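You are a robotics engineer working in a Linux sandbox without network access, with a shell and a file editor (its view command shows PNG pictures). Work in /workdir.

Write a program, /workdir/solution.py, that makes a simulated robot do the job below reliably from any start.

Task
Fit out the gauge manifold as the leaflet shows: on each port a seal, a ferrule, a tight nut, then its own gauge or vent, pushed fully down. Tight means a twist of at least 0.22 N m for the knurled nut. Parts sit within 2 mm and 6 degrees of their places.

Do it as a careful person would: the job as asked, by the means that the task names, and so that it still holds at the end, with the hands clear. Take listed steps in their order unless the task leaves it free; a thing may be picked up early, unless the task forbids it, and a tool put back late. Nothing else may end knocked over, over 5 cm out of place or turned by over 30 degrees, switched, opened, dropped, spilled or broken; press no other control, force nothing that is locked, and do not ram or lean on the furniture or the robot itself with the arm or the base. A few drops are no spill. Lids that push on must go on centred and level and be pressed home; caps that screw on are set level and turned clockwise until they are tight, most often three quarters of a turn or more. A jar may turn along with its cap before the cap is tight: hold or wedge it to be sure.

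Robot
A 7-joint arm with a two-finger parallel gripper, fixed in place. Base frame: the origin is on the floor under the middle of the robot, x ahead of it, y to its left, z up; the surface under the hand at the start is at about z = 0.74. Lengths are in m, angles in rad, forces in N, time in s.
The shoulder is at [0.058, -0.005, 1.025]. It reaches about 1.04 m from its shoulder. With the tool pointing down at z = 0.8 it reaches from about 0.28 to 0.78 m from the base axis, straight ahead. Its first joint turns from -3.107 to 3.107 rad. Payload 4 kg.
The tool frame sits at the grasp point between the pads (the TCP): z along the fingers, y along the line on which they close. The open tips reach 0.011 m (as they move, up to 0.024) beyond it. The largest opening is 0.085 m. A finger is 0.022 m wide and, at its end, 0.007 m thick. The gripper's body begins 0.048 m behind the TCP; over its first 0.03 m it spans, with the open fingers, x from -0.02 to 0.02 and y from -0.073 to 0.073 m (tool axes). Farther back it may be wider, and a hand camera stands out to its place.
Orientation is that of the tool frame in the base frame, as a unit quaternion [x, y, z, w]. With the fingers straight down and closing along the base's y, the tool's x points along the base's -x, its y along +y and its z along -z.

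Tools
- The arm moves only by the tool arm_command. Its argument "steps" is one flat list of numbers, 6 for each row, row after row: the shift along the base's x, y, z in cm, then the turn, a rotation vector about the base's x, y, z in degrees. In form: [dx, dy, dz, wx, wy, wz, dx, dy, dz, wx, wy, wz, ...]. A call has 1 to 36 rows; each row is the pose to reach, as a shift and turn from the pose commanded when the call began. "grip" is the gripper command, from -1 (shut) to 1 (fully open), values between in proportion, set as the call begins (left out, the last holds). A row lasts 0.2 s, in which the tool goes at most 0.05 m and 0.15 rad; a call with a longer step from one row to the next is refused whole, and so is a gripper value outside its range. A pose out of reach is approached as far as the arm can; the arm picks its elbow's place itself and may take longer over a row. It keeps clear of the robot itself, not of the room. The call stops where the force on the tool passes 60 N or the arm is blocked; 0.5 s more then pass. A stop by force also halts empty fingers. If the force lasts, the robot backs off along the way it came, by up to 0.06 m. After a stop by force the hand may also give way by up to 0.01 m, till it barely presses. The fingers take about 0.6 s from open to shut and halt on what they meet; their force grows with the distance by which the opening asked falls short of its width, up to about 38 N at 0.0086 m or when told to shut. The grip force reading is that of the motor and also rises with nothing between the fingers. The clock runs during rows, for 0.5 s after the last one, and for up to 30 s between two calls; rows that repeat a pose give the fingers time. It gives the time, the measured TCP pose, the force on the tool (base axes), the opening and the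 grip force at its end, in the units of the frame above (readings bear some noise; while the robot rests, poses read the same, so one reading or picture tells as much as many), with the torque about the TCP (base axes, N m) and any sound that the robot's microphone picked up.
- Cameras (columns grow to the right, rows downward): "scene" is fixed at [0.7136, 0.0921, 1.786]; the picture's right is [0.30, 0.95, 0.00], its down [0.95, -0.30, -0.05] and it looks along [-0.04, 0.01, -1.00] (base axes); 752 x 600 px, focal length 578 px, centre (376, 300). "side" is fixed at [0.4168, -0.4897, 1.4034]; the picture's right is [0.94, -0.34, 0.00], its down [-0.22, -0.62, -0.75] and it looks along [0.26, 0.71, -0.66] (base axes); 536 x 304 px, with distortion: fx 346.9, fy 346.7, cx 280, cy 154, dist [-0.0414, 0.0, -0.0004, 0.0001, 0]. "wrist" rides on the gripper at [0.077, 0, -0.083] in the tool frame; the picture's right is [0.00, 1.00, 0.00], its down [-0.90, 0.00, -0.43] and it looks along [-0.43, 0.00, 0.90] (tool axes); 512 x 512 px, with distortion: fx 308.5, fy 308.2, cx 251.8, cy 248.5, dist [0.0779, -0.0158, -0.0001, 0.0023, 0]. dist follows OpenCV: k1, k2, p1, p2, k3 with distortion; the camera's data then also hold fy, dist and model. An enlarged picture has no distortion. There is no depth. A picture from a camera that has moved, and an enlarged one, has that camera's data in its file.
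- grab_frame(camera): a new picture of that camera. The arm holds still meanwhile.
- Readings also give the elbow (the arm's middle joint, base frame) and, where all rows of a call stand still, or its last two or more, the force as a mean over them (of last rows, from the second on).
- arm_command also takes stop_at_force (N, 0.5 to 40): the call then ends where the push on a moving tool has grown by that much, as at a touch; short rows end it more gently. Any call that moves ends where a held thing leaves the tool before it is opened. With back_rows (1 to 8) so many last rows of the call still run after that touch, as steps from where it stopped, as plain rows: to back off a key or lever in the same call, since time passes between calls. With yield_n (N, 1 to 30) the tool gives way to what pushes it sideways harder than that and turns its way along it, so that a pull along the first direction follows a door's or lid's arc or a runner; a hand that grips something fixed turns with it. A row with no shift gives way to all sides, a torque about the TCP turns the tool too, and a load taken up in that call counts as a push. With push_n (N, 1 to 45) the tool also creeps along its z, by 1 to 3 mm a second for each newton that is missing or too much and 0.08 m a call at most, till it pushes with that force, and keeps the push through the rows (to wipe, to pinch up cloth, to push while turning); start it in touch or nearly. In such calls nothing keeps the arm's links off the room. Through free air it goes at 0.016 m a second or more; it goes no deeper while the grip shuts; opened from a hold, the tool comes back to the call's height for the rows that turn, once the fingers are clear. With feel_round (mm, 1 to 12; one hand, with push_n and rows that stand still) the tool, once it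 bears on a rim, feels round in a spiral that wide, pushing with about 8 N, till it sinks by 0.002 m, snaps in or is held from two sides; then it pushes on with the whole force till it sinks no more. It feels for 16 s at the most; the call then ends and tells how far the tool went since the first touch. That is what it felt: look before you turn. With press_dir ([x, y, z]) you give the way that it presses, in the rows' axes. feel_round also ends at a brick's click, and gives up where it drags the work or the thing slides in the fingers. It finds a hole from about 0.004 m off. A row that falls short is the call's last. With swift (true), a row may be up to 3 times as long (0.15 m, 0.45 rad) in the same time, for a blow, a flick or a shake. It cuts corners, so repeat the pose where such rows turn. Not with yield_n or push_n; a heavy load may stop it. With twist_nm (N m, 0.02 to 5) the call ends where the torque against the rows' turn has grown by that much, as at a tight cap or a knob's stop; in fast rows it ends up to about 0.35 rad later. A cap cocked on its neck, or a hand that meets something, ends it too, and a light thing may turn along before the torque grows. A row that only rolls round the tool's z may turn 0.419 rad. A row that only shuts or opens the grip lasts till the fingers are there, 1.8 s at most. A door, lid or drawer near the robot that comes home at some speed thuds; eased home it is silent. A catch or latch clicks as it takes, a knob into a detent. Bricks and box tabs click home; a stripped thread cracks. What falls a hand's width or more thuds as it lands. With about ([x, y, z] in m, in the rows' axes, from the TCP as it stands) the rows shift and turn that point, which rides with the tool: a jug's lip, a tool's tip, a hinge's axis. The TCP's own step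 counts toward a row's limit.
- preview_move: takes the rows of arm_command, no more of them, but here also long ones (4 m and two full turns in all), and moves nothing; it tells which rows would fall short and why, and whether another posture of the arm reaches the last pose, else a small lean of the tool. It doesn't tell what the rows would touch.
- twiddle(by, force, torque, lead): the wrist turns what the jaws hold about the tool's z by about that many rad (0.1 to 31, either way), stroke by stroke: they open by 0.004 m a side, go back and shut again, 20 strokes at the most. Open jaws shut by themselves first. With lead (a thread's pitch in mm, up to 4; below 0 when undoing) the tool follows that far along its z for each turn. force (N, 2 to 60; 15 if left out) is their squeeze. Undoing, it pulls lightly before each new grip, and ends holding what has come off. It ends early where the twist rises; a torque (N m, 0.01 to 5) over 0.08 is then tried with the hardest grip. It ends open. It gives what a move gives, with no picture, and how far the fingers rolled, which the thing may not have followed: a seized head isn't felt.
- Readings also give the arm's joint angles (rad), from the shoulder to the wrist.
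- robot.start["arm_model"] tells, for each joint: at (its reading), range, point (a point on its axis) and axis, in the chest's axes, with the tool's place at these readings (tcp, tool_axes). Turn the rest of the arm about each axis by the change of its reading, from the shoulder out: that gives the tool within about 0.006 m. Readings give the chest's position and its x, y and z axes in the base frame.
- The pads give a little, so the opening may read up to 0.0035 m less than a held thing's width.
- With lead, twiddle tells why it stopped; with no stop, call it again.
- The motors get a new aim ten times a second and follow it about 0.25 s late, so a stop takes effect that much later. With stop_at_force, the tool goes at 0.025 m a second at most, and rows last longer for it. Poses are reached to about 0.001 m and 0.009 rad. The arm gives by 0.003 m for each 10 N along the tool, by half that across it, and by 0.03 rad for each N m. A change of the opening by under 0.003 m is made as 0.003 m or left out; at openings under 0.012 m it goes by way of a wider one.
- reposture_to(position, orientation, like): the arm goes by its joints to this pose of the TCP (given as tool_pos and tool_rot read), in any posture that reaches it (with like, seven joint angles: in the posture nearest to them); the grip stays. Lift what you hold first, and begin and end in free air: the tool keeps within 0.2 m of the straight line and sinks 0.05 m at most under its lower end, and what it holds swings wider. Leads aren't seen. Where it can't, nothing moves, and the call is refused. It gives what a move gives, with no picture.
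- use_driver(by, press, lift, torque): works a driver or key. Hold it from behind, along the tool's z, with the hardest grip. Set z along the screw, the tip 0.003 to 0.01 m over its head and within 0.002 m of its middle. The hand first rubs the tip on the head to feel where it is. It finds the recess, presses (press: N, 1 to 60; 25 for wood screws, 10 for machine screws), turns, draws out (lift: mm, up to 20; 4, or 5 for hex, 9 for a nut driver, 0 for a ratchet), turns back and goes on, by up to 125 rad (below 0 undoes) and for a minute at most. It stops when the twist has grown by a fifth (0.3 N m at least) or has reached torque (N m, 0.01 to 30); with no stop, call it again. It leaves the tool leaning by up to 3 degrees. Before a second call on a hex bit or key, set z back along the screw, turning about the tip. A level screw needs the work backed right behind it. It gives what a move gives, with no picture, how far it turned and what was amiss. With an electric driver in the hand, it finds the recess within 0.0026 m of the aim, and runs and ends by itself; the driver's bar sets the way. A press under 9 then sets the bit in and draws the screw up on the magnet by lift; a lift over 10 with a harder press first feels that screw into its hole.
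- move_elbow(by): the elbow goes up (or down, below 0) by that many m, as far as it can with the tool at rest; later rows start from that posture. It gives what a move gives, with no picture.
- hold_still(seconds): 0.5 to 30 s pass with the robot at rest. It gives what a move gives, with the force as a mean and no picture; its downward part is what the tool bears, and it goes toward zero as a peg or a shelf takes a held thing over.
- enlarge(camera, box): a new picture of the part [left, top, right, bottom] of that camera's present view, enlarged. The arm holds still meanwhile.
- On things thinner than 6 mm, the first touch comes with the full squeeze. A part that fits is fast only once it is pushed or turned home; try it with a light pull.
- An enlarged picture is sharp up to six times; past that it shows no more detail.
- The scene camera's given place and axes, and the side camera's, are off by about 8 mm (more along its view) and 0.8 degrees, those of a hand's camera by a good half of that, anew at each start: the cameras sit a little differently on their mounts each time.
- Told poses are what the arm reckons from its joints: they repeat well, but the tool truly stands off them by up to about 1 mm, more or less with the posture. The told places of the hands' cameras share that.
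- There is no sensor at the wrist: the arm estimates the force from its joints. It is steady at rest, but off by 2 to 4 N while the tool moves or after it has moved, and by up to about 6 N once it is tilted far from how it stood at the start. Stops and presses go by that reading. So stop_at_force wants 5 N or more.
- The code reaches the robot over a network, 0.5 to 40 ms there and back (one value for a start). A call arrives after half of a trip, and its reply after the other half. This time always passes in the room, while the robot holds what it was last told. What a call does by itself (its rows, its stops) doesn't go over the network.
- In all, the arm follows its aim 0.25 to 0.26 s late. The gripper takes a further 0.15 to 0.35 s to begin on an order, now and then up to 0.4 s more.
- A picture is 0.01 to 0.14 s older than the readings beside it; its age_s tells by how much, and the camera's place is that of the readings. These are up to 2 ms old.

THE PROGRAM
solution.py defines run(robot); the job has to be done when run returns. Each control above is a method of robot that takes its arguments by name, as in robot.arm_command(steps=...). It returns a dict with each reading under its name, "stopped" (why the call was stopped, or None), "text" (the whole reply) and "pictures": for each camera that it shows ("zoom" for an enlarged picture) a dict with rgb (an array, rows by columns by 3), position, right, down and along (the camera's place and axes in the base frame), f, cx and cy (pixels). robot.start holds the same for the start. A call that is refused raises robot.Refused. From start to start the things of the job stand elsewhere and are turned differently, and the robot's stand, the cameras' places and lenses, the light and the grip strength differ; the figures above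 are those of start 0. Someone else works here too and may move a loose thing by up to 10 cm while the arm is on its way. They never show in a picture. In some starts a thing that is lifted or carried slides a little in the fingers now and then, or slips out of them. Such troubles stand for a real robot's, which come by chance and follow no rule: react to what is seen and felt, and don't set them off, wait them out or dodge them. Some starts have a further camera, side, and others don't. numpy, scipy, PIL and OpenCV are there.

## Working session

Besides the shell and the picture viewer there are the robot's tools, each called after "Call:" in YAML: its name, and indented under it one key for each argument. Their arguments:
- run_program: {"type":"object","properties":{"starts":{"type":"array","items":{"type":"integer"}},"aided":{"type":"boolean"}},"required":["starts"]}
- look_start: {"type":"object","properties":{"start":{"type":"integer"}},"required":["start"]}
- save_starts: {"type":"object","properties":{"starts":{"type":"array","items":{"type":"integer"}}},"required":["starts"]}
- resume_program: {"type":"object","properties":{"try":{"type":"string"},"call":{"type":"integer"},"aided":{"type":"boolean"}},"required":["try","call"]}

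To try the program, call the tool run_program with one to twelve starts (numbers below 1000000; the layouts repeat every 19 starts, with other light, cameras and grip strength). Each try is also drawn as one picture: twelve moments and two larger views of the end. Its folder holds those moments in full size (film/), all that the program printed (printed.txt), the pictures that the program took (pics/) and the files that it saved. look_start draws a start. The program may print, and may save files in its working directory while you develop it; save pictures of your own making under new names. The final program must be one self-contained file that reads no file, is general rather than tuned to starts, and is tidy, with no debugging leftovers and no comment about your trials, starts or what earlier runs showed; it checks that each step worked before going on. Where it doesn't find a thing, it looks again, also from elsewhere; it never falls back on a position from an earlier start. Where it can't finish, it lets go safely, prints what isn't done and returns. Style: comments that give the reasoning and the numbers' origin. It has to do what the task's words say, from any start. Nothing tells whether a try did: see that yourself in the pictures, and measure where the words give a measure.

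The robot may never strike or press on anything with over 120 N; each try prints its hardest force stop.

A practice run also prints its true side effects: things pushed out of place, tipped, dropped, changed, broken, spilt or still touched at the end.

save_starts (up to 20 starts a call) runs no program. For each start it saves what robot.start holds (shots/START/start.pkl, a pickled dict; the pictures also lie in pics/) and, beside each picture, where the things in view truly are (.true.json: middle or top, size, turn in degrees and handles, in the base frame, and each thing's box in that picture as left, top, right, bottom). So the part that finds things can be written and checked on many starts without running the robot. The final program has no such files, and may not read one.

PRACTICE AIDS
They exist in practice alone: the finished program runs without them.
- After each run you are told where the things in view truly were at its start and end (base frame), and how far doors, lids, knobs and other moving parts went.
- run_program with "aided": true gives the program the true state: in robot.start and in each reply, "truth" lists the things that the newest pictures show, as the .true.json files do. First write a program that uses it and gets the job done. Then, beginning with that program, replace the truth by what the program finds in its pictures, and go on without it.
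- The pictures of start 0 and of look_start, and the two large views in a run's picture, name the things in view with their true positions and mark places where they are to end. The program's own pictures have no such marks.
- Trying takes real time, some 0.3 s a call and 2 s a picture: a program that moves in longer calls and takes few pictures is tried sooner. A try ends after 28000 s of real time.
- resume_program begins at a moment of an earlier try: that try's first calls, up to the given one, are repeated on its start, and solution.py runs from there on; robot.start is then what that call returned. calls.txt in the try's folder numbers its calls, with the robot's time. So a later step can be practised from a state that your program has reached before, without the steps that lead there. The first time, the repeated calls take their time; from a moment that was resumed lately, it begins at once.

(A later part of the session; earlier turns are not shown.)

```bash
cd /workdir && cat dev/src/c_world.py dev/src/rec.py dev/src/x11.py
```

```text
# ------------------------------------------------------------------------------------- bench

def block(pose, centre, half, top, rounding=0.0, owner=None):
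    """An obstacle as seen from above: a rectangle with rounded corners, solid from `top` down.
    `centre` and `half` (mm) are in the frame `pose`; `top` (mm) is over its origin."""
    x, y, _ = pose(np.append(centre, 0) * MM)
    return (x, y, pose.yaw, half[0] * MM, half[1] * MM, rounding * MM, pose.p[2] + top * MM), owner


def box_corners(pose, low, high):
    return pose(lattice(*zip(low, high)) * MM)


def part_corners(shape, pose):
    return pose(np.vstack([circle(r + MM, z, 12) for r, z in shape.outline]))


class Bench:
    """What is known of the table: the furniture, the loose parts and what each port holds."""

    def __init__(self, manifold):
        self.manifold = manifold
        self.ports = list(manifold(PORT_FEET))
        self.rack = self.board = self.leaflet = None
        self.spots = np.empty((0, 3))   # places on the mat, in easy reach, where a part could be set aside
        self.things = []
        self.fitted = [[] for _ in PORT_FEET]

    @property
    def table(self):
        return self.manifold.p[2]

    def loose(self, shape):
        return [thing for thing in self.things if thing.shape is shape]

    def wanted(self, shape):
        """How many parts of this kind are not yet on the manifold."""
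        return (len(self.ports) if shape in RINGS else 1) - sum(shape in f for f in self.fitted)

    def missing(self):
        """The kind of each part that is neither on the manifold nor known to lie somewhere."""
        return [shape for shape in GAUGES + RINGS for _ in range(self.wanted(shape) - len(self.loose(shape)))]

    def part_blocks(self, thing):
        """Gauges stand on thin stems and fall at a touch, so they get 3 mm more room."""
        shape, pose = thing.shape, thing.pose
        size, tall = shape.radius / MM, shape.height / MM
        if shape in RINGS:
            return [block(pose, (0, 0), (0, 0), 2 * size if thing.askew else tall, size, thing)]
        if thing.upright:
            shoulder = max(z for r, z in shape.outline if r > 0.012) / MM
            return [block(pose, (0, 0), (0, 0), shoulder + 3, size + 3, thing),
                    block(pose, (0, 0), (0, 0), tall + 3, 10, thing)]
        along = Pose.level([*pose.p[:2], self.table], heading(pose.axis))
        return [block(along, (21, 0), (21, 10), size + 11, 1, thing),
                block(along, ((tall + 42) / 2, 0), ((tall - 42) / 2, size), 2 * size, 1, thing)]

    def blocks(self):
        """All obstacles, each with the loose thing or the port that it belongs to, if any."""
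        m = self.manifold
        found = [block(m, (0, 0), (155, 22.5), BAR_TOP / MM), block(m, (-169, 0), (14, 22.5), 56)]
        for x in (-99, 99):   # the brackets, and their bolt heads
            found += [block(m, (x, 0), (16, 64), 6), block(m, (x, 0), (0, 53), 12, 6)]
        for i, (foot, fitted) in enumerate(zip(self.ports, self.fitted)):
            at, top = Pose.level(foot), (35, 20.5) if NUT in fitted else (27 if FERRULE in fitted else 20, 17)
            found.append(block(at, (0, 0), (0, 0), *top, owner=i))
            found += [b for shape in fitted if shape in GAUGES
                      for b in ((row, i) for row, _ in self.part_blocks(Thing(shape, at)))]
        if self.rack:
            found.append(block(self.rack, (0, 0), (65, 65), 32, 2))
        if self.board:
            found.append(block(self.board, (0, 0), (55, 55), 6, 1))
            found += [block(self.board, (0, y), (46, 6), 15, owner=self.board) for y in (-30, 30)]
        if self.leaflet:   # its slope as a flight of steps, with 12 mm to spare: it stands loose
            for y, z in np.linspace(0, 300, 16)[1:, None] * LEAFLET_SLOPE[1:]:
                found.append(block(self.leaflet, (0, y + 15), (215, 22), z + 5, 12))
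        return found + [b for thing in self.things for b in self.part_blocks(thing)]

    def clearance(self, points, radii=0.0, ignore=()):
        """The least distance of spheres (..., n, 3) from the obstacles; below 0 they overlap."""
        rows = np.array([row for row, owner in self.blocks() if owner is None or owner not in ignore], np.float32)
        points = points.astype(np.float32)
        least = np.full(points.shape[:-2], np.inf)
        low, high = (f(points.reshape(-1, 3), 0) for f in (np.min, np.max))
        for x, y, yaw, half_x, half_y, rounding, top in rows:
            size = np.hypot(half_x, half_y) + rounding + np.max(radii) + 0.03
            if top < low[2] - np.max(radii) - 0.03 or np.any(np.maximum(low[:2] - (x, y), (x, y) - high[:2]) > size):
                continue
            dx, dy = points[..., 0] - x, points[..., 1] - y
            u = np.abs(dx * np.cos(yaw) + dy * np.sin(yaw)) - half_x
            v = np.abs(dy * np.cos(yaw) - dx * np.sin(yaw)) - half_y
            side = np.hypot(np.maximum(u, 0), np.maximum(v, 0)) + np.minimum(np.maximum(u, v), 0) - rounding
            over = points[..., 2] - top
            distance = np.hypot(np.maximum(side, 0), np.maximum(over, 0)) + np.minimum(np.maximum(side, over), 0)
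            least = np.minimum(least, (distance - radii).min(-1))
        return least

    def in_sight(self, thing, eye):
        """Whether most of the part's top shows from there."""
        rim = thing.pose(circle(thing.shape.radius, thing.shape.height, 12))
        lines = rim[:, None] + (eye - rim)[:, None] * np.linspace(0.03, 1, 40)[:, None]
        return np.mean(self.clearance(lines, ignore=[thing]) > 0) > 0.8

    def may_hold_part(self, point, on_bar=False):
        """On or hard by the mat, off the manifold and this side of the leaflet."""
        x, y, _ = self.manifold.local(point)
        over_bar = -0.19 < x < 0.16 and abs(y) < 0.028
        if abs(x) > MAT_END + 0.05 or not -0.35 < y < MAT_FRONT + 0.03 or (over_bar and not on_bar):
            return False
        if self.leaflet is None:
            return True
        x, y, _ = self.leaflet.local(point)
        return y < 0 or (abs(x) > 0.22 and y < 0.12)

    def free_seats(self, shape, lying=False):
        """The roomiest places for setting a part aside; lying, for each of four ways that it may point."""
        chosen, level = [], self.table + MM * (shape is SEAL)   # the tips stand out under a seal
        for way in np.array([180, 90, -90, 0]) * DEG if lying else [None]:
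            seats = [resting(shape, spot, level, bearing(spot) + way if lying else None) for spot in self.spots]
            rooms = self.clearance(np.array([part_corners(shape, seat) for seat in seats])) if seats else []
            apart = []
            for i in np.argsort(rooms)[::-1]:
                if rooms[i] > 15 * MM and all(gap(seats[i].p, other.p) > 0.07 for other in apart):
                    apart.append(seats[i])
            chosen += enumerate(apart[:4])
        return [seat for _, seat in sorted(chosen, key=lambda ranked: ranked[0])]

    def cover_furniture(self, view, like=None):
        """Covers all of it, or only what could pass for that kind of ring."""
        grey = like in (None, NUT)
        view.cover(box_corners(self.manifold, (-184, -21, 14), (-166, 21, 56)))
        for foot, fitted in zip(self.ports, self.fitted):
            if grey or like in fitted:
                radius, top = (21, 31) if grey else (16, 27)
                view.cover(foot + np.vstack([circle(radius * MM, z * MM, 12) for z in (10, top)]))
            for shape in set(fitted) & set(GAUGES):
                view.cover(part_corners(shape, Pose.level(foot)))
        if grey:
            view.cover(box_corners(self.manifold, (-184, -23, 0), (156, 23, 55)))
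        if grey and self.rack:
            view.cover(box_corners(self.rack, (-67, -67, 0), (67, 67, 31)))
        if like is NUT:
            for x, y in lattice([-99, 99], [-1, 1]):
                view.cover(box_corners(self.manifold, (x - 17, y * 24, 0), (x + 17, y * 65, 8)))
            if self.board:
                view.cover(box_corners(self.board, (-57, -57, 0), (57, 57, 7)))
        if self.leaflet:
            face = self.leaflet(on_leaflet(frame_points(215, 152, 0, 10)))
            face = face[view.camera.local(face)[:, 2] > 0.02]
            if len(face):
                view.cover(face)

    def on_board(self, point):
        return self.board is not None and np.abs(self.board.local(point)[:2]).max() < 0.05

    def spot(self, view):
        """The loose parts in a picture."""
        found = []
        view.cover(box_corners(self.manifold, (-184, -21, 14), (-168, 21, 55)))   # the cap is as yellow as the vent
        for shape in GAUGES:
            if self.wanted(shape):
                pose, score = find_gauge(view, shape, self.table, self.may_hold_part)
                # A gauge scores 0.63 to 0.9, and a ferrule up to 0.6 as the vent's knob.
                if score > (0.68 if shape is VENT else 0.55) and view.amid_mat(pose.p):
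                    found.append(Thing(shape, pose, score))
        self.cover_furniture(view)
        for thing in found:
            view.cover(part_corners(thing.shape, thing.pose))
        centre = view.on_plane(np.array(view.rgb.shape[1::-1]) / 2, self.table)
        reach = min(0.55, np.linalg.norm(centre - view.camera.p) * max(view.rgb.shape) / 2 / view.f * 1.2)
        # Nuts stand out best, and a ferrule's shadow can pass for a seal: hence order and limits.
        for shape, least in ((NUT, 0.8), (FERRULE, 0.55), (SEAL, 0.8)):
            if not self.wanted(shape):
                continue
            rings = [ring for ring in find_rings(view, shape, self.table, centre, reach, least)
                     if not self.on_board(ring[1]) and view.amid_mat(ring[1])]
            if shape is SEAL:   # holes and shadows are dark rings too, so it has to lie on bare mat
                rings = [ring for ring in rings if view.share(MAT, ring[1] + circle(0.02)).mean() > 0.4]
                if self.board:
                    rings += [ring for ring in find_rings(view, shape, self.table + RIDGE_TOP, self.board.p, 0.06, 0.6)
                              if self.on_board(ring[1])]
            found += [Thing(shape, Pose.level(foot), score) for score, foot in rings
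                      if view.overlooks(foot) and self.may_hold_part(foot)
                      and all(gap(foot, other.middle) > 0.02 for other in found if other.shape in RINGS)]
        for thing in found:   # a seal beside the ridges is not as high as it was taken to be
            if thing.shape is SEAL and self.on_board(thing.middle):
                thing.askew = abs(abs(self.board.local(thing.middle)[1]) - RIDGE_Y) > 8 * MM
        return found

    def glimpses(self, view):
        """Missing gauges whose paint shows in a picture that has been taken in, as if they stood there."""
        return [Thing(shape, resting(shape, view.on_plane(view.pixels(point), self.table + shape.grip_at), self.table))
                for shape in GAUGES if shape in self.missing()
                for point in view.blobs(PAINT[shape], self.table + shape.radius, 150e-6)
                if self.may_hold_part(point) and view.amid_mat(point)
                and all(gap(point, thing.middle) > 0.02 for thing in self.things)]

    def strays(self, view, shape):
        """Patches of a ring's colour and size in an enlargement that nothing known accounts for."""
        self.cover_furniture(view, like=shape)
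        for thing in self.things:
            if shape is not SEAL or thing.shape in (SEAL, THERMAL):   # red in the shade is brown
                view.cover(part_corners(thing.shape, thing.pose))
        found = []
        for pixel, *sides in ring_patches(view, shape):
            # It rests on the first thing that the line of sight meets.
            line = np.linspace(view.camera.p, view.on_plane(pixel, self.table), 300)
            z = line[np.append(self.clearance(line[:-1, None], ignore=self.things) < 0, True).argmax(), 2]
            middle = view.on_plane(pixel, z + shape.radius / 2)
            halves = [view.on_plane(pixel + side, middle[2]) - middle for side in sides]
            short, long = sorted(halves, key=np.linalg.norm)
            narrow, wide = np.linalg.norm([short, long], axis=1)
            right_size = abs(wide / shape.radius - 1) < 0.24 and narrow > 0.3 * shape.height
            on_mat = shape is not NUT or view.share(MAT, middle + circle(0.03)).mean() > 0.3   # much else is grey
            if right_size and on_mat and self.may_hold_part(middle, on_bar=True):
                pose = Pose.level([*middle[:2], z], heading(long))
                found.append(Thing(shape, pose, askew=True, steep=narrow < 0.8 * wide))
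        log('strays', shape.name, [(t.pose.p, round(t.pose.yaw / DEG), t.steep) for t in found]) #DEV
        return found

    def update(self, view):
        """Takes in a picture. A part is struck off only where bare mat or board shows in its place."""
        self.rack = self.rack and follow_square(view, RACK_LOOK, self.rack)
        self.board = self.board and follow_square(view, BOARD_LOOK, self.board)
        found = self.spot(view)
        gone = [old for old in self.things if view.overlooks(old.middle) and view.share(
            WHITE if self.on_board(old.middle) else MAT,
            old.pose(circle(0.85 * old.shape.radius, old.shape.grip_at, 16))).mean() > 0.85]
        doubted = [old for old in self.things if old.askew]
        self.things = [thing for thing in self.things if thing not in gone]
        for new in found:
            new.askew |= any(old.shape is new.shape and gap(new.middle, old.middle) < 0.02 for old in doubted)
            twins = [old for old in self.loose(new.shape) if new.shape in GAUGES or gap(new.middle, old.middle) < 0.02]
            for old in twins:
                if gap(new.middle, old.middle) < 0.02 and new.upright == old.upright:
                    new.score = max(new.score, old.score)
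            if all(new.score > 0.9 * old.score for old in twins):
                self.things = [thing for thing in self.things if thing not in twins] + [new]
        for old in gone:   # a ring that has not turned up elsewhere may be standing there on its side
            if old.shape in RINGS and old.shape in self.missing():
                self.things.append(replace(old, askew=True))
        log('things', ' '.join('%s%s(%.3f %.3f %.2f)' % (t.shape.name[:7], '_ASKEW' if t.askew else '' if t.upright else '_LYING', *t.middle[:2], t.score) for t in self.things)) #DEV

# ---- development only: record every call
_LOG=None
def log(*a):
    global _LOG
    if _LOG is None: _LOG=open('log.txt','w')
    print('[%d]'%REC.n,*[('%.4g'%x if isinstance(x,(float,np.floating)) else x) for x in a],file=_LOG,flush=True)
import pickle as _pk, time as _tm, traceback as _tb
class _Rec:
    def __init__(s, robot):
        s._r = robot; s.start = robot.start; s.Refused = robot.Refused; s.n = 0; s.t0=_tm.time()
        s.f = open('rec.pkl', 'wb'); s._put('start', {}, robot.start)
    def _put(s, name, kw, o):
        o = dict(o)
        if o.get('pictures'):
            pics = {}
            for k, p in o['pictures'].items():
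                fn = None
                if name in ('start', 'enlarge', 'grab_frame'):
                    fn = 'p%04d_%s.jpg' % (s.n, k)
                    cv2.imwrite(fn, np.ascontiguousarray(p['rgb'][:, :, ::-1]), [cv2.IMWRITE_JPEG_QUALITY, 96, cv2.IMWRITE_JPEG_SAMPLING_FACTOR, cv2.IMWRITE_JPEG_SAMPLING_FACTOR_444])
                pics[k] = dict(p, rgb=fn)
            o['pictures'] = pics
        _pk.dump((name, kw, o), s.f); s.f.flush()
    def __getattr__(s, name):
        fn = getattr(s._r, name)
        def call(**kw):
            s.n += 1
            try: o = fn(**kw)
            except s.Refused as e:
                s._put(name, kw, {'refused': str(e)}); raise
            s._put(name, kw, o); s.last = o; return o
        return call
_run = run
def run(robot):
    global REC
    REC = _Rec(robot)
    np.set_printoptions(precision=4, suppress=True, linewidth=200)
    if 'STATE' in globals():
        REC.start = robot.hold_still(seconds=0.5)
    _run(REC)
    print('calls', REC.n, 'wall %.0f' % (_tm.time() - REC.t0))
def true_hold(shape, part):
    m = part(UP * shape.height / 2)
    T = [t for t in REC.last.get('truth') or [] if shape.name in t['name'] and np.linalg.norm(np.array(t['centre']) - m) < 0.03]
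    return T and 'TRUE %s tilt %s' % (((part.local(T[0]['centre']) - UP * shape.height / 2) * 1000).round(1), T[0]['tilt'])
def dbg(view, shape, pose, stretch=1.0, nominal=None):
    with open('fits.pkl', 'ab') as f: _pk.dump((REC.n, shape.name, _pl(pose), _pl(nominal), _pl(view.camera), cv2.imencode('.png', view.unseen)[1], view.gain), f)
    im = view.rgb[:, :, ::-1].copy(); im[view.unseen > 0] //= 2
    for u in view.pixels(pose(shape.edges(pose.local(view.camera.p) / stretch)[0] * stretch)): cv2.circle(im, (int(round(u[0])), int(round(u[1]))), 1, (0, 0, 255), -1)
    cv2.putText(im, str(REC.n), (5, 30), 0, 1, (255, 255, 255), 2)
    cv2.imwrite('d%04d.jpg' % REC.n, im)
def _pl(p): return None if p is None else (p.p.tolist(), p.R.tolist())
def checkpoint(f):
    b = f.bench
    open('state_%04d.txt' % REC.n, 'w').write(repr(dict(mount=f.arm.mount.tolist(), gain=f.arm.gain.tolist(), poses=[_pl(p) for p in (b.manifold, b.rack, b.board, b.leaflet)],
        things=[(t.shape.name, _pl(t.pose), float(t.score)) for t in b.things], fitted=[[s.name for s in x] for x in b.fitted], done=[(getattr(s, 'name', s), p) for s, p in f.done], spots=b.spots.round(4).tolist())))
def restore(f):
    P = lambda p: p and Pose(np.array(p[0]), np.array(p[1])); N = {s.name: s for s in RINGS + GAUGES}
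    f.arm.mount = np.array(STATE['mount']); f.arm.gain = np.array(STATE['gain']); m, *rest = map(P, STATE['poses'])
    b = f.bench = Bench(m); b.rack, b.board, b.leaflet = rest
    b.things = [Thing(N[n], P(p), s) for n, p, s in STATE['things']]; b.fitted = [[N[n] for n in x] for x in STATE['fitted']]
    f.done = {(N.get(s, TIGHTEN), p) for s, p in STATE['done']}; b.spots = np.array(STATE.get('spots', b.spots))
    return f
_take = Fitter.take
def _dropping_take(f, shape, seat, ignore=(), near=None):
    rng = f.__dict__.setdefault('rng', np.random.default_rng(int(f.robot.start['pictures']['scene']['rgb'].sum())))
    count = f.__dict__.setdefault('dropped', {})
    _take(f, shape, seat, ignore, near)
    key = shape if shape in RINGS else 'gauge'
    if ignore and count.get(key, 0) < (2 if shape in RINGS else 1) and rng.random() < (0.5 if shape in RINGS else 0.2):
        count[key] = count.get(key, 0) + 1
        arm = f.arm; share = rng.choice([0, 0.3, 0.6, 0.85]) if shape in RINGS else 0
        if share: f.travel(between(arm.pose, f.approach(seat, ignore).hover, share))
        if shape in GAUGES: arm.move(arm.pose.shifted(-UP * 0.05))
        log('TEST DROP', shape.name, share, arm.pose.p)
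        arm.grip(open_width(shape) + 0.01); f.robot.hold_still(seconds=1); arm.grip(max(0, shut_width(shape) - 9 * MM))
        raise Trouble('test drop')
Fitter.take = _dropping_take
```

```bash
cd /workdir && cat dev/src/d_arm.py dev/src/e_plan.py
```

```text
# --------------------------------------------------------------------------------------- arm

# From the arm's model: the shoulder on the first joint's axis, the two links, and the hand.
SHOULDER = np.array([0.06, 0.0, 1.025])
UPPER_ARM, FOREARM, HAND = 0.421, 0.314, 0.31
STRETCH = 0.722                # shoulder to wrist; 0.735 would be a straight elbow
FULL_OPENING = 0.085
CAMERA = np.array([0.077, 0.0, -0.083])
CAMERA_AXIS = np.array([-0.43, 0.0, 0.903])
FINGERS_DOWN = np.diag([1.0, -1.0, -1.0])


def attitude(yaw, tilt=0.0):
    """Tool axes. `yaw` is the heading of the camera's side, and `tilt` swings the fingers from
    straight down towards that side."""
    return Rotation.from_euler("ZY", [yaw, -tilt]).as_matrix() @ FINGERS_DOWN


def bearing(point):
    return heading(point - SHOULDER)


def wrist_of(pose):
    """The middle of the wrist, from the shoulder."""
    return pose.p - HAND * pose.axis - SHOULDER


def posture(pose):
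    """Joint angles with the elbow straight over the line from shoulder to wrist. Rows never flip
    the wrist, so it is always taken as bent the same way."""
    wrist = wrist_of(pose)
    length = np.clip(np.linalg.norm(wrist), 0.2, STRETCH)
    lift = (np.arctan2(gap(wrist, 0), wrist[2])
            - np.arccos((UPPER_ARM**2 + length**2 - FOREARM**2) / (2 * UPPER_ARM * length)))
    bend = np.arccos((length**2 - UPPER_ARM**2 - FOREARM**2) / (2 * UPPER_ARM * FOREARM))
    M = Rotation.from_euler("ZY", [heading(wrist), lift + bend]).as_matrix().T @ pose.R
    pitch = np.arccos(np.clip(M[2, 2], -1, 1))
    return np.array([heading(wrist), lift, 0, bend, -heading(M[:, 2]), pitch, heading(M[2])])


def strain(pose):
    """A cost for a pose's posture; infinite out of reach, near a joint's stop (3.05 for those that
    roll, 2.04 for the wrist's bend) or near a straight wrist, where the elbow swings about."""
    wrist = wrist_of(pose)
    if not 0.29 < np.linalg.norm(wrist) <= STRETCH or gap(wrist, 0) < 0.2:
        return np.inf
    roll, bend, spin = np.abs(posture(pose)[4:])
    if roll > 2.3 or spin > 2.6 or not 0.3 < bend < 1.9:
        return np.inf
    return 0.04 * roll**2 + 0.07 * spin**2 + 3 * max(0, 0.6 - bend)


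def tip_length(width):
    """How far the tips stand beyond the TCP. The fingers swing on 57.5 mm links, and a touch on
    the table at a known opening gave the offset."""
    return np.sqrt(0.0575**2 - (width / 2 - 0.0055) ** 2) - 0.0337


def finger_points(width, side):
    """A finger's pad and its joints in the tool's frame, as two convex bodies."""
    y, tip = width / 2 / MM, tip_length(width) / MM
    across = np.linspace(-11, 11, 5)
    pad = np.vstack([lattice(across, [y, y + 7], [tip]), lattice(across, [y + 13], tip - np.arange(6, 37, 6)),
                     lattice([-11, 11], [y], tip - np.arange(6, 37, 6))])
    joints = np.vstack([lattice([-14, 0, 14], [y + out], [tip - back])
                        for out, back in ((2, 38), (12, 37), (22, 38), (32, 47), (32, 58), (2, 58))])
    return pad * [1, side, 1] * MM, joints * [1, side, 1] * MM


def link_points(side):
    """The links that carry a finger."""
    return np.vstack([lattice([-20, 20], [side * y], [-z]) for y, z in
                      ((7, 48), (21, 48), (35, 44), (50, 48), (62, 54), (72, 62))]) * MM


def hand_bodies(width):
    """What the hand camera sees of the hand, as convex bodies in the tool's frame."""
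    bodies = [lattice([-24, 24], [-50, 50], [-58, -70]) * MM]
    for side in (-1, 1):
        pad, joints = finger_points(width, side)
        bodies += [pad, np.vstack([joints, link_points(side)[4:]])]
    return bodies


def hand_spheres(width):
    """The whole hand as spheres in the tool's frame, measured in pictures of it and by touch."""
    points = np.vstack([*finger_points(width, 1), *finger_points(width, -1), link_points(1), link_points(-1),
                        lattice([-56, -42], [-17, 0, 17], [-83, -110]) * MM])   # a housing opposite the camera
    bulk = np.array([(0, 0, -z, 39) for z in range(112, 290, 25)]          # body and wrist
                    + [(0, 0, -310, 56), (0, -52, -82, 22), (0, 52, -82, 22)]
                    + [(80, 0, -100, 25), (50, 0, -115, 17), (52, -24, -152, 31), (52, 24, -152, 31)]) * MM  # cameras
    return np.vstack([points, bulk[:, :3]]), np.append(np.zeros(len(points)), bulk[:, 3])


def between(a, b, share):
    """A pose on the way from a to b. The wrist swings round the shoulder, which keeps it within
    reach, and its joints turn evenly, which keeps them off their stops."""
    ends = [np.array([gap(wrist_of(pose), 0), pose.p[2], *posture(pose)]) for pose in (a, b)]
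    out, z, swing_angle, lift, _, bend, roll, pitch, spin = (1 - share) * ends[0] + share * ends[1]
    R = (Rotation.from_euler("ZY", [swing_angle, lift + bend])
         * Rotation.from_euler("ZYZ", [-roll, pitch, np.pi - spin])).as_matrix()
    p = SHOULDER + out * np.array([np.cos(swing_angle), np.sin(swing_angle), 0]) + HAND * R[:, 2]
    return Pose(np.array([p[0], p[1], z]), R)


def straight(a, b, share):
    rotvec = Rotation.from_matrix(b.R @ a.R.T).as_rotvec()
    return Pose(a.p + share * (b.p - a.p), turn(share * rotvec) @ a.R)


def rows_between(a, b, way, step=0.04):
    """Poses from a to b, at most `step` and 0.125 rad apart, with a gentle start and end."""
    shares = np.linspace(0, 1, 25)
    poses = [way(a, b, share) for share in shares]
    rows = np.cumsum([0] + [max(np.linalg.norm(q.p - p.p) / step, 1e-6,
                                Rotation.from_matrix(q.R @ p.R.T).magnitude() / 0.125)
                            for p, q in zip(poses, poses[1:])])
    count = int(np.ceil(rows[-1]))
    paces = np.ones(count) if count < 2 else np.array([0.4, *np.ones(count - 1), 0.6 if count > 2 else 0.7])
    return [way(a, b, share) for share in np.interp(np.cumsum(paces) / paces.sum() * rows[-1], rows, shares)]


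class Arm:
    """The robot's calls in terms of poses; keeps the latest readings and the camera's correction."""

    def __init__(self, robot):
        self.robot = robot
        self.mount = np.zeros(6)
        self.gain = None
        self.note(robot.start)

    def note(self, reply, aim=None, pressing=False):
        """Rows count from the commanded pose. The measured one trails it by up to 1.5 mm for a while,
        and by more in a push; so the aim is kept, and only eased towards the reading, lest an offset persist."""
        self.reply = reply #DEV
        self.pose = Pose(np.array(reply["tool_pos"]), Rotation.from_quat(reply["tool_rot"]).as_matrix())
        self.width = reply["width"]
        self.joints = np.array(reply["joint angles"])
        kept = aim and not reply["stopped"] and np.linalg.norm(aim.p - self.pose.p) < (10 if pressing else 2.5) * MM
        self.aim = straight(aim, self.pose, 0.2) if kept else self.pose
        return reply["stopped"]

    def steps(self, poses):
        return [float(x) for pose in poses for x in
                (*(pose.p - self.aim.p) * 100,
                 *Rotation.from_matrix(pose.R @ self.aim.R.T).as_rotvec(degrees=True))]

    def follow(self, poses, **options):
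        """Runs through the poses and rests at the last; gives the reason if it was stopped."""
        poses = poses + poses[-1:]
        for first in range(0, len(poses), 36):
            rows = poses[first:first + 36]
            reply = self.robot.arm_command(steps=self.steps(rows), **options)
            stopped = self.note(reply, rows[-1], pressing="stop_at_force" in options)
            log('off', (self.pose.p - rows[-1].p) * 1000) if 2.5 * MM < np.linalg.norm(rows[-1].p - self.pose.p) and 'stop_at_force' not in options else 0 #DEV
            if stopped or np.linalg.norm(rows[-1].p - self.pose.p) > 15 * MM:
                log('STOP', (self.pose.p - rows[-1].p) * 1000, len(rows), self.joints.round(2), posture(self.pose).round(2), self.reply['ft_force'], (stopped or self.reply['text'])[:70]) if 'stop_at_force' not in options else 0 #DEV
                return stopped or "the arm fell short"

    def feel_round(self, reach, force):
        """Feels in a spiral for the hole under the held part, and pushes it in."""
        self.note(self.robot.arm_command(steps=[0] * 12, feel_round=reach / MM, push_n=force, press_dir=[0, 0, -1]))

    def move(self, goal, step=0.04, **options):
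        return self.follow(rows_between(self.pose, goal, straight, step), **options)

    @staticmethod
    def grip_value(width):
        return float(np.clip(2 * width / FULL_OPENING - 1, -1, 1))

    def grip(self, width):
        """Drives the fingers to this opening; gives the opening that they reach."""
        self.note(self.robot.arm_command(steps=[0] * 6, grip=self.grip_value(width)), self.aim, pressing=True)
        return self.width

    def reposture(self, pose):
        self.note(self.robot.reposture_to(position=pose.p.tolist(), like=posture(pose).tolist(),
                                          orientation=Rotation.from_matrix(pose.R).as_quat().tolist()))

    def picture(self, u, v, size):
        """The square of the hand camera's view that reaches `size` pixels each way from (u, v)."""
        left, top = int(u - size), int(v - size)
        reply = self.robot.enlarge(camera="wrist", box=[left, top, left + int(2 * size), top + int(2 * size)])
        view = View(reply["pictures"]["zoom"], self.mount, self.gain if size < 256 else None)
        self.gain = view.gain
        for body in hand_bodies(self.width + 2 * MM):
            view.cover(self.pose(body))
        return view

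    def look(self, at=None, half=None):
        """The whole view, or the square of that half-width about a point."""
        if at is None:
            return self.picture(256, 256, 256)
        seen = self.pose.local(at) - CAMERA
        depth = max(seen @ CAMERA_AXIS, 0.03)
        size = np.clip(308.5 * half / depth, 43, 255)   # sharp up to six times
        u, v = 308.5 * np.array([seen[1], seen @ np.cross(CAMERA_AXIS, NORTH)]) / depth + (252, 248)
        return self.picture(*np.clip([u, v], size, 512 - size), size)

    def tiles(self):
        """The view ahead of the hand in enlargements, which overlap by more than a ring's width."""
        return [self.picture(u, v, 100) for u, v in lattice([100, 256, 412], [100, 256])]


def camera_pose(target, distance, yaw, tilt):
    """The tool's pose that has `target` in the middle of the hand camera's picture."""
    R = attitude(yaw, tilt)
    return Pose(target - R @ (CAMERA + distance * CAMERA_AXIS), R)



# ---------------------------------------------------------------------------------- planning

CRUISE = 0.125                 # over the table; the tallest loose gauge stands 0.110
# The fingers' angle to a part's axis, the likeliest first; from 90 on, they suit only what lies.
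TILTS = np.array([0, 10, 20, -10, 30, -20, 40, -30, 50, 58, -40, 65, 72, -50, -58,
                  90, -90, -72, 105, -105, 120, -120, 135, -135]) * DEG
SPINS = np.arange(36) * 10 * DEG
STROKE_STEP = 5                # degrees
LIFTING_REACH = 0.87           # the shoulder can't lift the heaviest gauge from 0.92 m, and barely from 0.9


def shut_width(shape):
    """The opening with the part in the fingers. The rubber seal holds only as a slim oval."""
    return 12.8 * MM if shape is SEAL else 2 * shape.radius


def open_width(shape):
    return 2 * shape.radius + (8 if shape in RINGS else 16) * MM


def straight_rise(shape):
    """How far the hand goes straight up or down at a part: a gauge's stem is 35 mm in its port."""
    return (22 if shape in RINGS else 45) * MM


def hold_for(shape, tilt, higher=0.0):
    """The tool's pose in the part's frame, closing along its y; `higher` makes the grasp less deep."""
    R, tip = attitude(0, tilt), tip_length(shut_width(shape))
    if shape in GAUGES:   # 9 mm of pad beyond the axis leave the tips clear of the table under a lying one
        return Pose(UP * shape.grip_at - R[:, 2] * (tip - 9 * MM + higher), R)
    # The pads' lowest corner stays over the port's rim, which the ferrule enters by 3 mm. The seal
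    # flips out unless they reach down to its foot; much deeper, they would also grip its ridge.
    # Tilted, the corner moves in on the part's axis, so that the pads still bear from 1.5 mm over it.
    low = {SEAL: -2.2 if 0 < abs(tilt) < 35 * DEG else -0.8, FERRULE: 4, NUT: 3}[shape] * MM + higher
    slope, side = max(np.tan(abs(tilt)), 0.01), -1 if tilt < 0 else 1
    behind = np.clip(1.5 * (1 / slope - slope), -5, 11 * np.cos(tilt)) * MM
    return Pose(np.array([-side * behind, 0, low]) - R @ [-side * 11 * MM, 0, tip], R)


def loaded(width, shape=None, hold=None):
    """The hand's spheres together with points on what it holds, which may brush what it lay against."""
    points, radii = hand_spheres(width)
    load = np.empty((0, 3)) if shape is None else part_corners(shape, hold.inverse())
    return np.vstack([points, load]), np.append(radii, np.full(len(load), -2 * MM))


def lowest(pose, spheres):
    return (pose(spheres[0])[:, 2] - spheres[1]).min()


def raised(pose, spheres, floor, way=UP):
    """The pose, lifted that way till all is over `floor` and drawn in as far as the reach asks."""
    pose = pose.shifted(way * max(0, floor - lowest(pose, spheres)) / way[2])
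    wrist = wrist_of(pose)
    excess = gap(wrist, 0) - np.sqrt(max((STRETCH - 4 * MM) ** 2 - wrist[2] ** 2, 0.1))
    return pose.shifted(-max(excess, 0) * unit(wrist * [1, 1, 0]))


@dataclass
class Approach:
    """The way down to a grasp: from `hover` to `above`, and then straight to `goal`."""
    cost: float
    hover: Pose
    above: Pose
    goal: Pose


def best_approach(bench, thing, hold, ignore, start):
    """Spins the hand round a part; gives the approach with the most room, or None."""
    shape, at = thing.shape, thing.pose
    empty, full = hand_spheres(open_width(shape)), loaded(shut_width(shape), shape, hold)
    on_ridge = shape is SEAL and not thing.askew and bench.on_board(at.p) and at.p[2] > bench.table + RIDGE_TOP / 2
    options, paths = [], []
    for spin in SPINS + (bench.board.yaw - at.yaw if on_ridge else 0):
        goal = at * Pose.level(np.zeros(3), spin) * hold
        # The fingers point downwards and close on a level line; round a lying gauge they may lean, for reach.
        lean = abs(goal.R[2, 1])
        if (goal.axis[2] > -0.25 or lean > (0.1 if shape in RINGS else 0.55)
                or lowest(goal, empty) < bench.table - 0.3 * MM or strain(goal) == np.inf):
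            continue
        # A seal is best taken across its ridge; any other way, the tips bear on the ridge.
        on_top = on_ridge and abs(goal.R[:, 1] @ bench.board.R[:, 0]) > 0.1
        if on_top and lowest(goal, empty) < at.p[2] - 0.3 * MM:
            continue
        # What is too heavy to lift out there slides in along the table till it comes off.
        excess = max(0, gap(goal.p, SHOULDER) - LIFTING_REACH) if shape is COLD_CATHODE else 0
        drawn = goal.shifted(-excess * unit(goal.axis * [1, 1, 0])) if excess else goal
        above = drawn.shifted(UP * straight_rise(shape))
        # Rising partly backwards keeps the part in the camera's view.
        hover = raised(above, full, max(bench.table + CRUISE, at.p[2] + 0.06), unit(UP - goal.axis))
        cost = max(strain(pose) for pose in (goal, above, hover))
        if cost < np.inf:
            slant, detour = np.arccos(min(1, -goal.axis[2])), Rotation.from_matrix(hover.R @ start.R.T).magnitude()
            cost += 0.6 * slant + 0.4 * slant**2 + 0.05 * detour + 3 * lean + 0.7 * on_top
            cost += 3 * thing.steep * abs(np.sin(spin))
            options.append(Approach(cost, hover, above, goal))
            path = [straight(above, hover, share) for share in np.linspace(0, 1, 5)]
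            paths.append([np.vstack([a(empty[0]), b(full[0])]) for a, b in zip([goal] + path, [above] + path)])
            if shape is COLD_CATHODE:
                slid = [straight(goal, drawn, k / 6) if excess else above for k in range(1, 6)]
                paths[-1] += [np.vstack([pose(empty[0]), pose(full[0])]) for pose in slid]
            if thing.askew:   # the fingers must not shut on what it lies on
                paths[-1].append(np.vstack([goal(hand_spheres(shut_width(shape))[0]), above(full[0])]))
    if not options:
        return None
    ignore = [*ignore, bench.board] if on_ridge else ignore
    rooms = bench.clearance(np.array(paths), np.append(empty[1], full[1]), ignore).min(1)
    for option, room in zip(options, rooms):
        option.cost += 3 * max(0, 1 - room / (12 * MM)) ** 2
        option.room = room #DEV
    return min((o for o, room in zip(options, rooms) if room > 0.5 * MM), key=lambda o: o.cost, default=None)


@dataclass
class Plan:
    cost: float
    thing: Thing
    pick: Approach


def best_plan(bench, things, seat, ignore, start):
    """Which of these things to take, and how, so that it can be set down at `seat`."""
    best, shape = None, things[0].shape
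    # Beside a bracket, a ring can still be taken by its upper part; a lying gauge leaves more room to lean.
    heights = {SEAL: [0], FERRULE: (0, 2.8), NUT: (0, 4.5, 10)}.get(shape, [0] if things[0].upright else (0, 4.5))
    for higher, tilt in lattice(np.array(heights) * MM, TILTS):
        cost = 0.6 * max(0, -tilt) + 2.5 * higher / min(shape.height, NUT.height)   # tilted back, the camera sees less
        hold = hold_for(shape, tilt, higher)
        for thing in things:
            if best and best.cost < cost + 0.6 * abs(tilt) * (thing.upright + (seat.axis[2] > 0.7)):   # it can't win
                continue
            pick = best_approach(bench, thing, hold, [thing, *ignore], start)
            if pick is None or (best and best.cost < cost + pick.cost):
                continue
            put = best_approach(bench, Thing(shape, seat), hold, [thing, *ignore], pick.goal)
            total = put and cost + pick.cost + put.cost + 0.3 * gap(pick.hover.p, start.p)
            if put and (best is None or total < best.cost):
                best = Plan(total, thing, pick)
                best.put, best.tilt, best.higher = put, tilt, higher #DEV
    return best


def nut_stroke(bench, foot, ignore):
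    """The tool's poses along the longest clockwise stroke for which there is room."""
    points, radii = hand_spheres(open_width(NUT))
    best = []
    for tilt in np.array([0, 8, 16, 25]) * DEG:
        poses = [Pose.level(foot, bearing(foot) + spin) * hold_for(NUT, tilt)
                 for spin in np.arange(120, -121, -STROKE_STEP) * DEG]
        rooms = bench.clearance(np.array([pose(points) for pose in poses]), radii, ignore)
        stroke = []
        for pose, room in zip(poses, rooms):
            stroke = stroke + [pose] if room > 5 * MM and strain(pose.shifted(UP * straight_rise(NUT))) < np.inf else []
            best = max(best, stroke, key=len)
        if len(best) > 18:
            return best
    return best if len(best) > 9 else None
```

```bash
cd /workdir && ls -d runs/068* ; ls runs/068_start194 | grep -v -E '^(p|d)[0-9]{4}' | head -60; cat dev/pm.py dev/lg.sh dev/calls.py; for r in 194; do grep -E "TEST DROP|TROUBLE|pinch|=====" runs/068_start$r/log.txt | head -70 | cut -c1-170; done
```

```text
runs/068_start190
runs/068_start191
runs/068_start192
runs/068_start193
runs/068_start194
runs/068_start197
runs/068_start202
runs/068_start204
calls.txt
film
film.png
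fits.pkl
log.txt
pics
printed.txt
rec.pkl
solution.py
state_0033.txt
state_0060.txt
state_0090.txt
state_0189.txt
state_0206.txt
state_0223.txt
state_0260.txt
state_0291.txt
state_0310.txt
state_1232.txt
state_2300.txt
state_3368.txt
state_4436.txt
state_5504.txt
state_6572.txt
state_7633.txt
import sys,cv2,numpy as np,glob
run=sys.argv[1]; ims=[]
calls=[int(l.split()[0]) for l in open(f'/workdir/runs/{run}/calls.txt') if 'enlarge' in l]
files=sorted(glob.glob(f'/workdir/runs/{run}/pics/*_zoom.png'),key=lambda f:int(f.split('/')[-1].split('_')[0]))
print(len(calls),len(files))
M=dict(zip(calls,files))
for n in sys.argv[2:]:
    f=M.get(int(n))
    im=cv2.resize(cv2.imread(f),(400,400)) if f else np.zeros((400,400,3),np.uint8)
    cv2.putText(im,n,(8,26),0,0.8,(0,0,255),2); ims.append(im)
while len(ims)%4: ims.append(np.zeros_like(ims[0]))
cv2.imwrite('/workdir/v/a.png',np.vstack([np.hstack(ims[i:i+4]) for i in range(0,len(ims),4)]))
#!/bin/bash
# lg.sh RUN a b [width]
awk -v a=$2 -v b=$3 '{n=substr($1,2,length($1)-2)+0; if(n>=a&&n<=b) print}' /workdir/runs/$1/log.txt | grep -v "\] travel\|\] things\|\] stroke" | cut -c1-${4:-200}
import sys; sys.path.insert(0,'dev')
from drops import *
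R=light(sys.argv[1])
for i in range(int(sys.argv[2]),int(sys.argv[3])+1):
    n,kw,o=R[i]
    if n=='enlarge': print(i,n); continue
    st=np.array(kw.get('steps',[0]*6)).reshape(-1,6)
    print(i,n,len(st),st[-1].round(1),{k:v for k,v in kw.items() if k not in('steps','like','orientation')},'t',o.get('time_s'),o.get('tool_pos'),'w',o.get('width'),'F',o.get('ft_force'),'q',np.round(o.get('joint angles',0),2),(o.get('stopped') or o.get('refused') or '')[:60])
    if len(sys.argv)>4: print(st.round(2)); print(o['text'][-500:])
[33] ===== seal 0
[40] TROUBLE stopped in row 7: the held thing left the tool; the commanded pose is now the measured one
[60] ===== seal 1
[67] TEST DROP seal 0 [ 0.5806 -0.1786  0.8895]
[70] TROUBLE test drop
[90] ===== seal 2
[97] TROUBLE stopped in row 4: the held thing left the tool; the commanded pose is now the measured one
[132] pinch 0.0127 37.5 [-0.3  0.7  5.5]
[148] pinch 0 27.8 [0.5 1.3 8.1]
[149] TROUBLE the fingers have no proper hold of the fallen seal
[158] pinch 0.0041 33.8 [0.9 0.2 6.4]
[189] ===== seal 3
[206] ===== ferrule 0
[223] ===== ferrule 1
[231] TEST DROP ferrule 0.3 [0.4746 0.1555 0.8942]
[234] TROUBLE test drop
[260] ===== ferrule 2
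[268] TEST DROP ferrule 0.3 [0.4416 0.0646 0.8936]
[271] TROUBLE test drop
[291] ===== ferrule 3
[310] ===== nut 0
[318] TEST DROP nut 0.6 [0.5553 0.0712 0.8921]
[321] TROUBLE test drop
[336] TEST DROP nut 0.6 [ 0.6239 -0.0313  0.8926]
[339] TROUBLE test drop
[427] pinch 0 30.4 [-0.9  2.2  1.2]
[428] TROUBLE the fingers have no proper hold of the fallen nut
[516] pinch 0 29.5 [-0.8  1.7  2.1]
[517] TROUBLE the fingers have no proper hold of the fallen nut
[605] pinch 0 27.9 [-0.4  1.7  2.5]
[606] TROUBLE the fingers have no proper hold of the fallen nut
[694] pinch 0 30.2 [-0.4  1.9 -0.4]
[695] TROUBLE the fingers have no proper hold of the fallen nut
[783] pinch 0 30.6 [0.9 2.6 1.3]
[784] TROUBLE the fingers have no proper hold of the fallen nut
[872] pinch 0 28.4 [-0.7  2.4  1.6]
[873] TROUBLE the fingers have no proper hold of the fallen nut
[961] pinch 0 28.6 [-0.5  1.6  2.2]
[962] TROUBLE the fingers have no proper hold of the fallen nut
[1050] pinch 0 30.8 [-0.1  1.7  1.8]
[1051] TROUBLE the fingers have no proper hold of the fallen nut
[1139] pinch 0 29.3 [-1.9  1.6  2.3]
[1140] TROUBLE the fingers have no proper hold of the fallen nut
[1228] pinch 0 30.7 [-1.1  0.6  3.2]
[1229] TROUBLE the fingers have no proper hold of the fallen nut
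[1232] ===== nut 1
[1317] pinch 0 28.7 [-1.7 -0.2  1.1]
[1318] TROUBLE the fingers have no proper hold of the fallen nut
[1406] pinch 0 26.5 [0.5 1.1 1.3]
[1407] TROUBLE the fingers have no proper hold of the fallen nut
[1495] pinch 0 28.1 [-0.7  0.   0.6]
[1496] TROUBLE the fingers have no proper hold of the fallen nut
[1584] pinch 0 30.1 [-1.2  1.7  1.8]
[1585] TROUBLE the fingers have no proper hold of the fallen nut
[1673] pinch 0 30.6 [-0.9  0.6 -0.2]
[1674] TROUBLE the fingers have no proper hold of the fallen nut
[1762] pinch 0 28.5 [-1.2  2.6  0.4]
[1763] TROUBLE the fingers have no proper hold of the fallen nut
[1851] pinch 0 29.7 [-2.8 -0.5  0.9]
[1852] TROUBLE the fingers have no proper hold of the fallen nut
[1940] pinch 0 29.2 [0.1 1.6 0.8]
[1941] TROUBLE the fingers have no proper hold of the fallen nut
[2029] pinch 0 29.8 [-2.3  2.   2.1]
[2030] TROUBLE the fingers have no proper hold of the fallen nut
[2118] pinch 0 27.4 [-1.2  2.2  1. ]
[2119] TROUBLE the fingers have no proper hold of the fallen nut
[2207] pinch 0 24 [-1.1  2.9  1.5]
[2208] TROUBLE the fingers have no proper hold of the fallen nut
[2296] pinch 0 29.2 [-1.5  2.   1.8]
[2297] TROUBLE the fingers have no proper hold of the fallen nut
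```

```bash
cd /workdir && cat dev/src/a_head.py
```

```text
"""Fits out the gauge manifold: a seal, a ferrule, a tight nut and a gauge on each of four ports.

The steps follow the leaflet: all seals, all ferrules, all nuts, then the gauges. The hand camera
is first calibrated on the ports, which are bolted down. From then on each wide picture updates a
list of the loose things, and each grasp is chosen against that list for reach and clearance. A
part is measured on the table, again in the fingers, and last in its place.

Lengths are in m and angles in rad; the tables of shapes are in mm.
"""
import itertools
from contextlib import suppress
from copy import copy
from dataclasses import dataclass, replace
from functools import cached_property

import cv2
import numpy as np
from scipy.optimize import least_squares
from scipy.spatial.transform import Rotation

MM = 0.001
DEG = np.pi / 180
EAST, NORTH, UP = np.eye(3)


class Trouble(Exception):
    """A step did not work; the caller looks again and tries anew."""


class NoRoom(Trouble):
    """No grasp fits; something has to be set aside first."""


class Lost(Trouble):
    """A part is nowhere to be seen."""


# ---------------------------------------------------------------------------------- geometry

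def unit(v):
    return v / np.linalg.norm(v, axis=-1, keepdims=True)


def wrap(angle):
    return (angle + np.pi) % (2 * np.pi) - np.pi


def heading(v):
    return np.arctan2(v[..., 1], v[..., 0])


def gap(a, b):
    """Distance as seen from above."""
    return np.linalg.norm((a - b)[..., :2], axis=-1)


def turn(rotvec):
    return Rotation.from_rotvec(rotvec).as_matrix()


def lattice(*axes):
    """All combinations of the given values, one to a row."""
    return np.stack(np.meshgrid(*axes, indexing="ij"), -1).reshape(-1, len(axes)).astype(float)


def circle(radius, z=0.0, n=48):
    a = np.arange(n) * 2 * np.pi / n
    return np.stack([radius * np.cos(a), radius * np.sin(a), np.full(n, z)], 1)


@dataclass(eq=False)
class Pose:
    """A frame: its origin, and its axes as the columns of R."""
    p: np.ndarray
    R: np.ndarray

    @staticmethod
    def level(p, yaw=0.0):
        return Pose(np.array(p, float), turn(UP * yaw))

    @property
    def axis(self):
        return self.R[:, 2]

    @property
    def yaw(self):
        return heading(self.R[:, 0])

    def __call__(self, local):
        return np.asarray(local) @ self.R.T + self.p

    def __mul__(self, inner):
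        return Pose(self(inner.p), self.R @ inner.R)

    def local(self, points):
        return (np.asarray(points) - self.p) @ self.R

    def inverse(self):
        return Pose(self.local(np.zeros(3)), self.R.T)

    def shifted(self, by):
        return Pose(self.p + by, self.R)

    def turned(self, rotvec, pivot):
        R = turn(rotvec)
        return Pose(R @ (self.p - pivot) + pivot, R @ self.R)


# ------------------------------------------------------------------------------------ shapes
# All sizes were measured in enlarged pictures of the calibrated hand camera.

MAT, WHITE, DARK, YELLOW, RED, BLUE, GREEN, OTHER, STEEL, BRASS = range(10)
SHINE = {STEEL: WHITE, BRASS: YELLOW}   # bare metal has a colour only where it mirrors the ceiling


class Shape:
    """A turned part. Its outline runs up the outside and, for a ring, down the inside, as
    (radius, height over the foot) and, for a gauge, the finish of the stretch that follows."""

    def __init__(self, name, outline, creases, grip_at=0.0):
        self.name = name
        self.outline = np.array([row[:2] for row in outline]) * MM
        self.finishes = [row[-1] for row in outline]
        self.creases = np.array(creases) * MM   # the circles that show as edges
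        self.radius, self.height = self.outline.max(0)
        self.grip_at = grip_at * MM             # the height at which the pads bear
        # The section on a 0.25 mm raster, shrunk so that no surface hides itself.
        section = np.zeros((480, 128), np.uint8)
        cv2.fillPoly(section, [np.round(self.outline / (0.25 * MM) + [0, 8]).astype(np.int32)], 1)
        self.section = cv2.erode(section, np.ones((3, 3), np.uint8))

    def hides(self, points, eye):
        """Which points, given in the part's frame, it hides from an eye in that frame."""
        walk = points[:, None] + unit(eye - points)[:, None] * np.geomspace(MM, 0.11, 40)[:, None]
        r = np.clip(np.hypot(walk[..., 0], walk[..., 1]) / (0.25 * MM) + 0.5, 0, 127).astype(int)
        z = np.clip(walk[..., 2] / (0.25 * MM) + 8.5, 0, 479).astype(int)
        return self.section[z, r].any(1)

    def stretches(self):
        return zip(self.outline, self.outline[1:], self.finishes)

    def edges(self, eye):
        """Points on the visible creases and long flanks, and the way the edge runs at each."""
        points = [circle(r, z, 72) for r, z in self.creases]
        ways = [np.cross(UP, ring) for ring in points]
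        for (r0, z0), (r1, z1), _ in self.stretches():
            if r0 == r1 and z1 - z0 > 10 * MM and np.hypot(*eye[:2]) > 1.3 * r0:
                spread = np.arccos(r0 / np.hypot(*eye[:2]))
                for a in heading(eye) + np.array([-spread, spread]):
                    points.append(lattice([r0 * np.cos(a)], [r0 * np.sin(a)], np.arange(z0, z1, MM)))
                    ways.append(np.tile(UP, (len(points[-1]), 1)))
        points, ways = np.vstack(points), unit(np.vstack(ways))
        seen = ~self.hides(points, eye)
        return points[seen], ways[seen]


class Torus(Shape):
    """A ring of round cord: its edges are its outline, which depends on the eye."""

    def edges(self, eye):
        cord = self.height / 2
        core = circle(self.radius - cord, cord, 72)
        ways = unit(np.cross(UP, core))
        out = cord * unit(np.cross(ways, eye - core))
        return np.vstack([core + out, core - out]), np.vstack([ways, ways])


SEAL = Torus("seal", [(10, 2), (10.6, 0), (13.4, 0), (14, 2), (13.4, 4), (10.6, 4)], creases=[], grip_at=2)
FERRULE = Shape("ferrule", [(14, 0), (14, 9), (13, 10), (10.7, 10), (9.8, 9), (9.8, 0)],
                creases=[(14, 9), (13, 10), (10.7, 10), (9.8, 9)], grip_at=7)
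NUT = Shape("nut", [(20.5, 0), (20.5, 17), (19.7, 18), (11.3, 18), (10, 17), (10, 14), (17, 14), (17, 0)],
            creases=[(20.5, 17), (19.7, 18), (11.3, 18), (10, 17)], grip_at=9)
UPENDED_NUT = Shape("upended nut", [(20.5, 0), (20.5, 17), (19.7, 18), (18, 18), (17, 17), (17, 4), (10, 4), (10, 0)],
                    creases=[(20.5, 17), (19.7, 18), (18, 18), (17, 17), (10, 4)])
PORT = Shape("port", [(15, 0), (15, 9), (16.8, 11), (16.8, 19.3), (16.2, 20), (15, 20), (14.2, 19.3),
                      (14.2, 12.8), (10.6, 12.8), (9.9, 12), (9.9, 0)],
             creases=[(16.8, 19.3), (16.2, 20), (15, 20), (14.2, 19.3), (10.6, 12.8)])

STEM = [(0, 0, OTHER), (9.5, 0, STEEL), (9.5, 42, OTHER)]
VENT = Shape("vent fitting",
             STEM + [(13, 42, BRASS), (13, 70, BRASS), (4.5, 70, OTHER), (4.5, 76, YELLOW),
                     (17.2, 76, YELLOW), (17.2, 90, YELLOW), (15, 92, YELLOW), (0, 92, YELLOW)],
             creases=[(9.5, 0), (13, 42), (13, 70), (17.2, 76), (17, 90), (15, 92)], grip_at=83)
COLD_CATHODE = Shape("cold cathode gauge",
                     STEM + [(17, 42, STEEL), (17, 50, BLUE), (25, 50, BLUE), (25, 94, BLUE),
                             (23, 96, BLUE), (7, 96, STEEL), (7, 110, STEEL), (0, 110, STEEL)],
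                     creases=[(9.5, 0), (25, 50), (25, 94), (23, 96), (7, 110)], grip_at=78)
THERMOCOUPLE = Shape("thermocouple gauge",
                     STEM + [(15.8, 42, GREEN), (15.8, 84, GREEN), (14.8, 84, DARK), (14.8, 93, DARK),
                             (14, 94, DARK), (3.8, 94, DARK), (3.8, 105, DARK), (0, 105, DARK)],
                     creases=[(9.5, 0), (15.8, 42), (15.8, 84), (14.8, 93), (14, 94), (3.8, 105)], grip_at=70)
THERMAL = Shape("thermal gauge",
                STEM + [(13, 42, STEEL), (13, 50, RED), (20, 50, RED), (20, 97, RED), (17, 100, RED),
                        (6, 100, DARK), (6, 108, DARK), (0, 108, DARK)],
                creases=[(9.5, 0), (20, 50), (20, 97), (17, 100), (6, 108)], grip_at=80)

RINGS = (SEAL, FERRULE, NUT)
# In the leaflet's order from the yellow end cap: VENT, HIGH VAC, FORELINE, ROUGH.
GAUGES = (VENT, COLD_CATHODE, THERMOCOUPLE, THERMAL)
PAINT = {VENT: YELLOW, COLD_CATHODE: BLUE, THERMOCOUPLE: GREEN, THERMAL: RED}

# The manifold's frame lies on the table under the middle of its bar, x away from the end cap.
PORT_FEET = np.array([[x, 0, 56] for x in (-120, -40, 40, 120)]) * MM
BAR_TOP = 52 * MM
MAT_END, MAT_FRONT = 0.44, 0.26   # the mat, which lies under it, reaches this far along x and y
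END_CAP = np.array([-176, 0, 50]) * MM
RIDGE_Y, RIDGE_TOP = 30 * MM, 15 * MM   # the seals lie on two ridges that run along their board's x
LEAFLET_SLOPE = np.array([0, np.sin(30 * DEG), np.cos(30 * DEG)])   # from its lower edge, x, up


@dataclass(eq=False)
class Thing:
    """A loose part; the origin of its pose is the middle of its foot."""
    shape: Shape
    pose: Pose
    score: float = 0.0    # the best that it has matched in this place
    askew: bool = False   # a ring that may not lie flat, or the right way up, as its pose says
    steep: bool = False   # such a ring on its side; then its faces look along the y of its pose

    @property
    def middle(self):
        return self.pose(UP * self.shape.height / 2)

    @property
    def upright(self):
        return self.pose.axis[2] > 0.7
```

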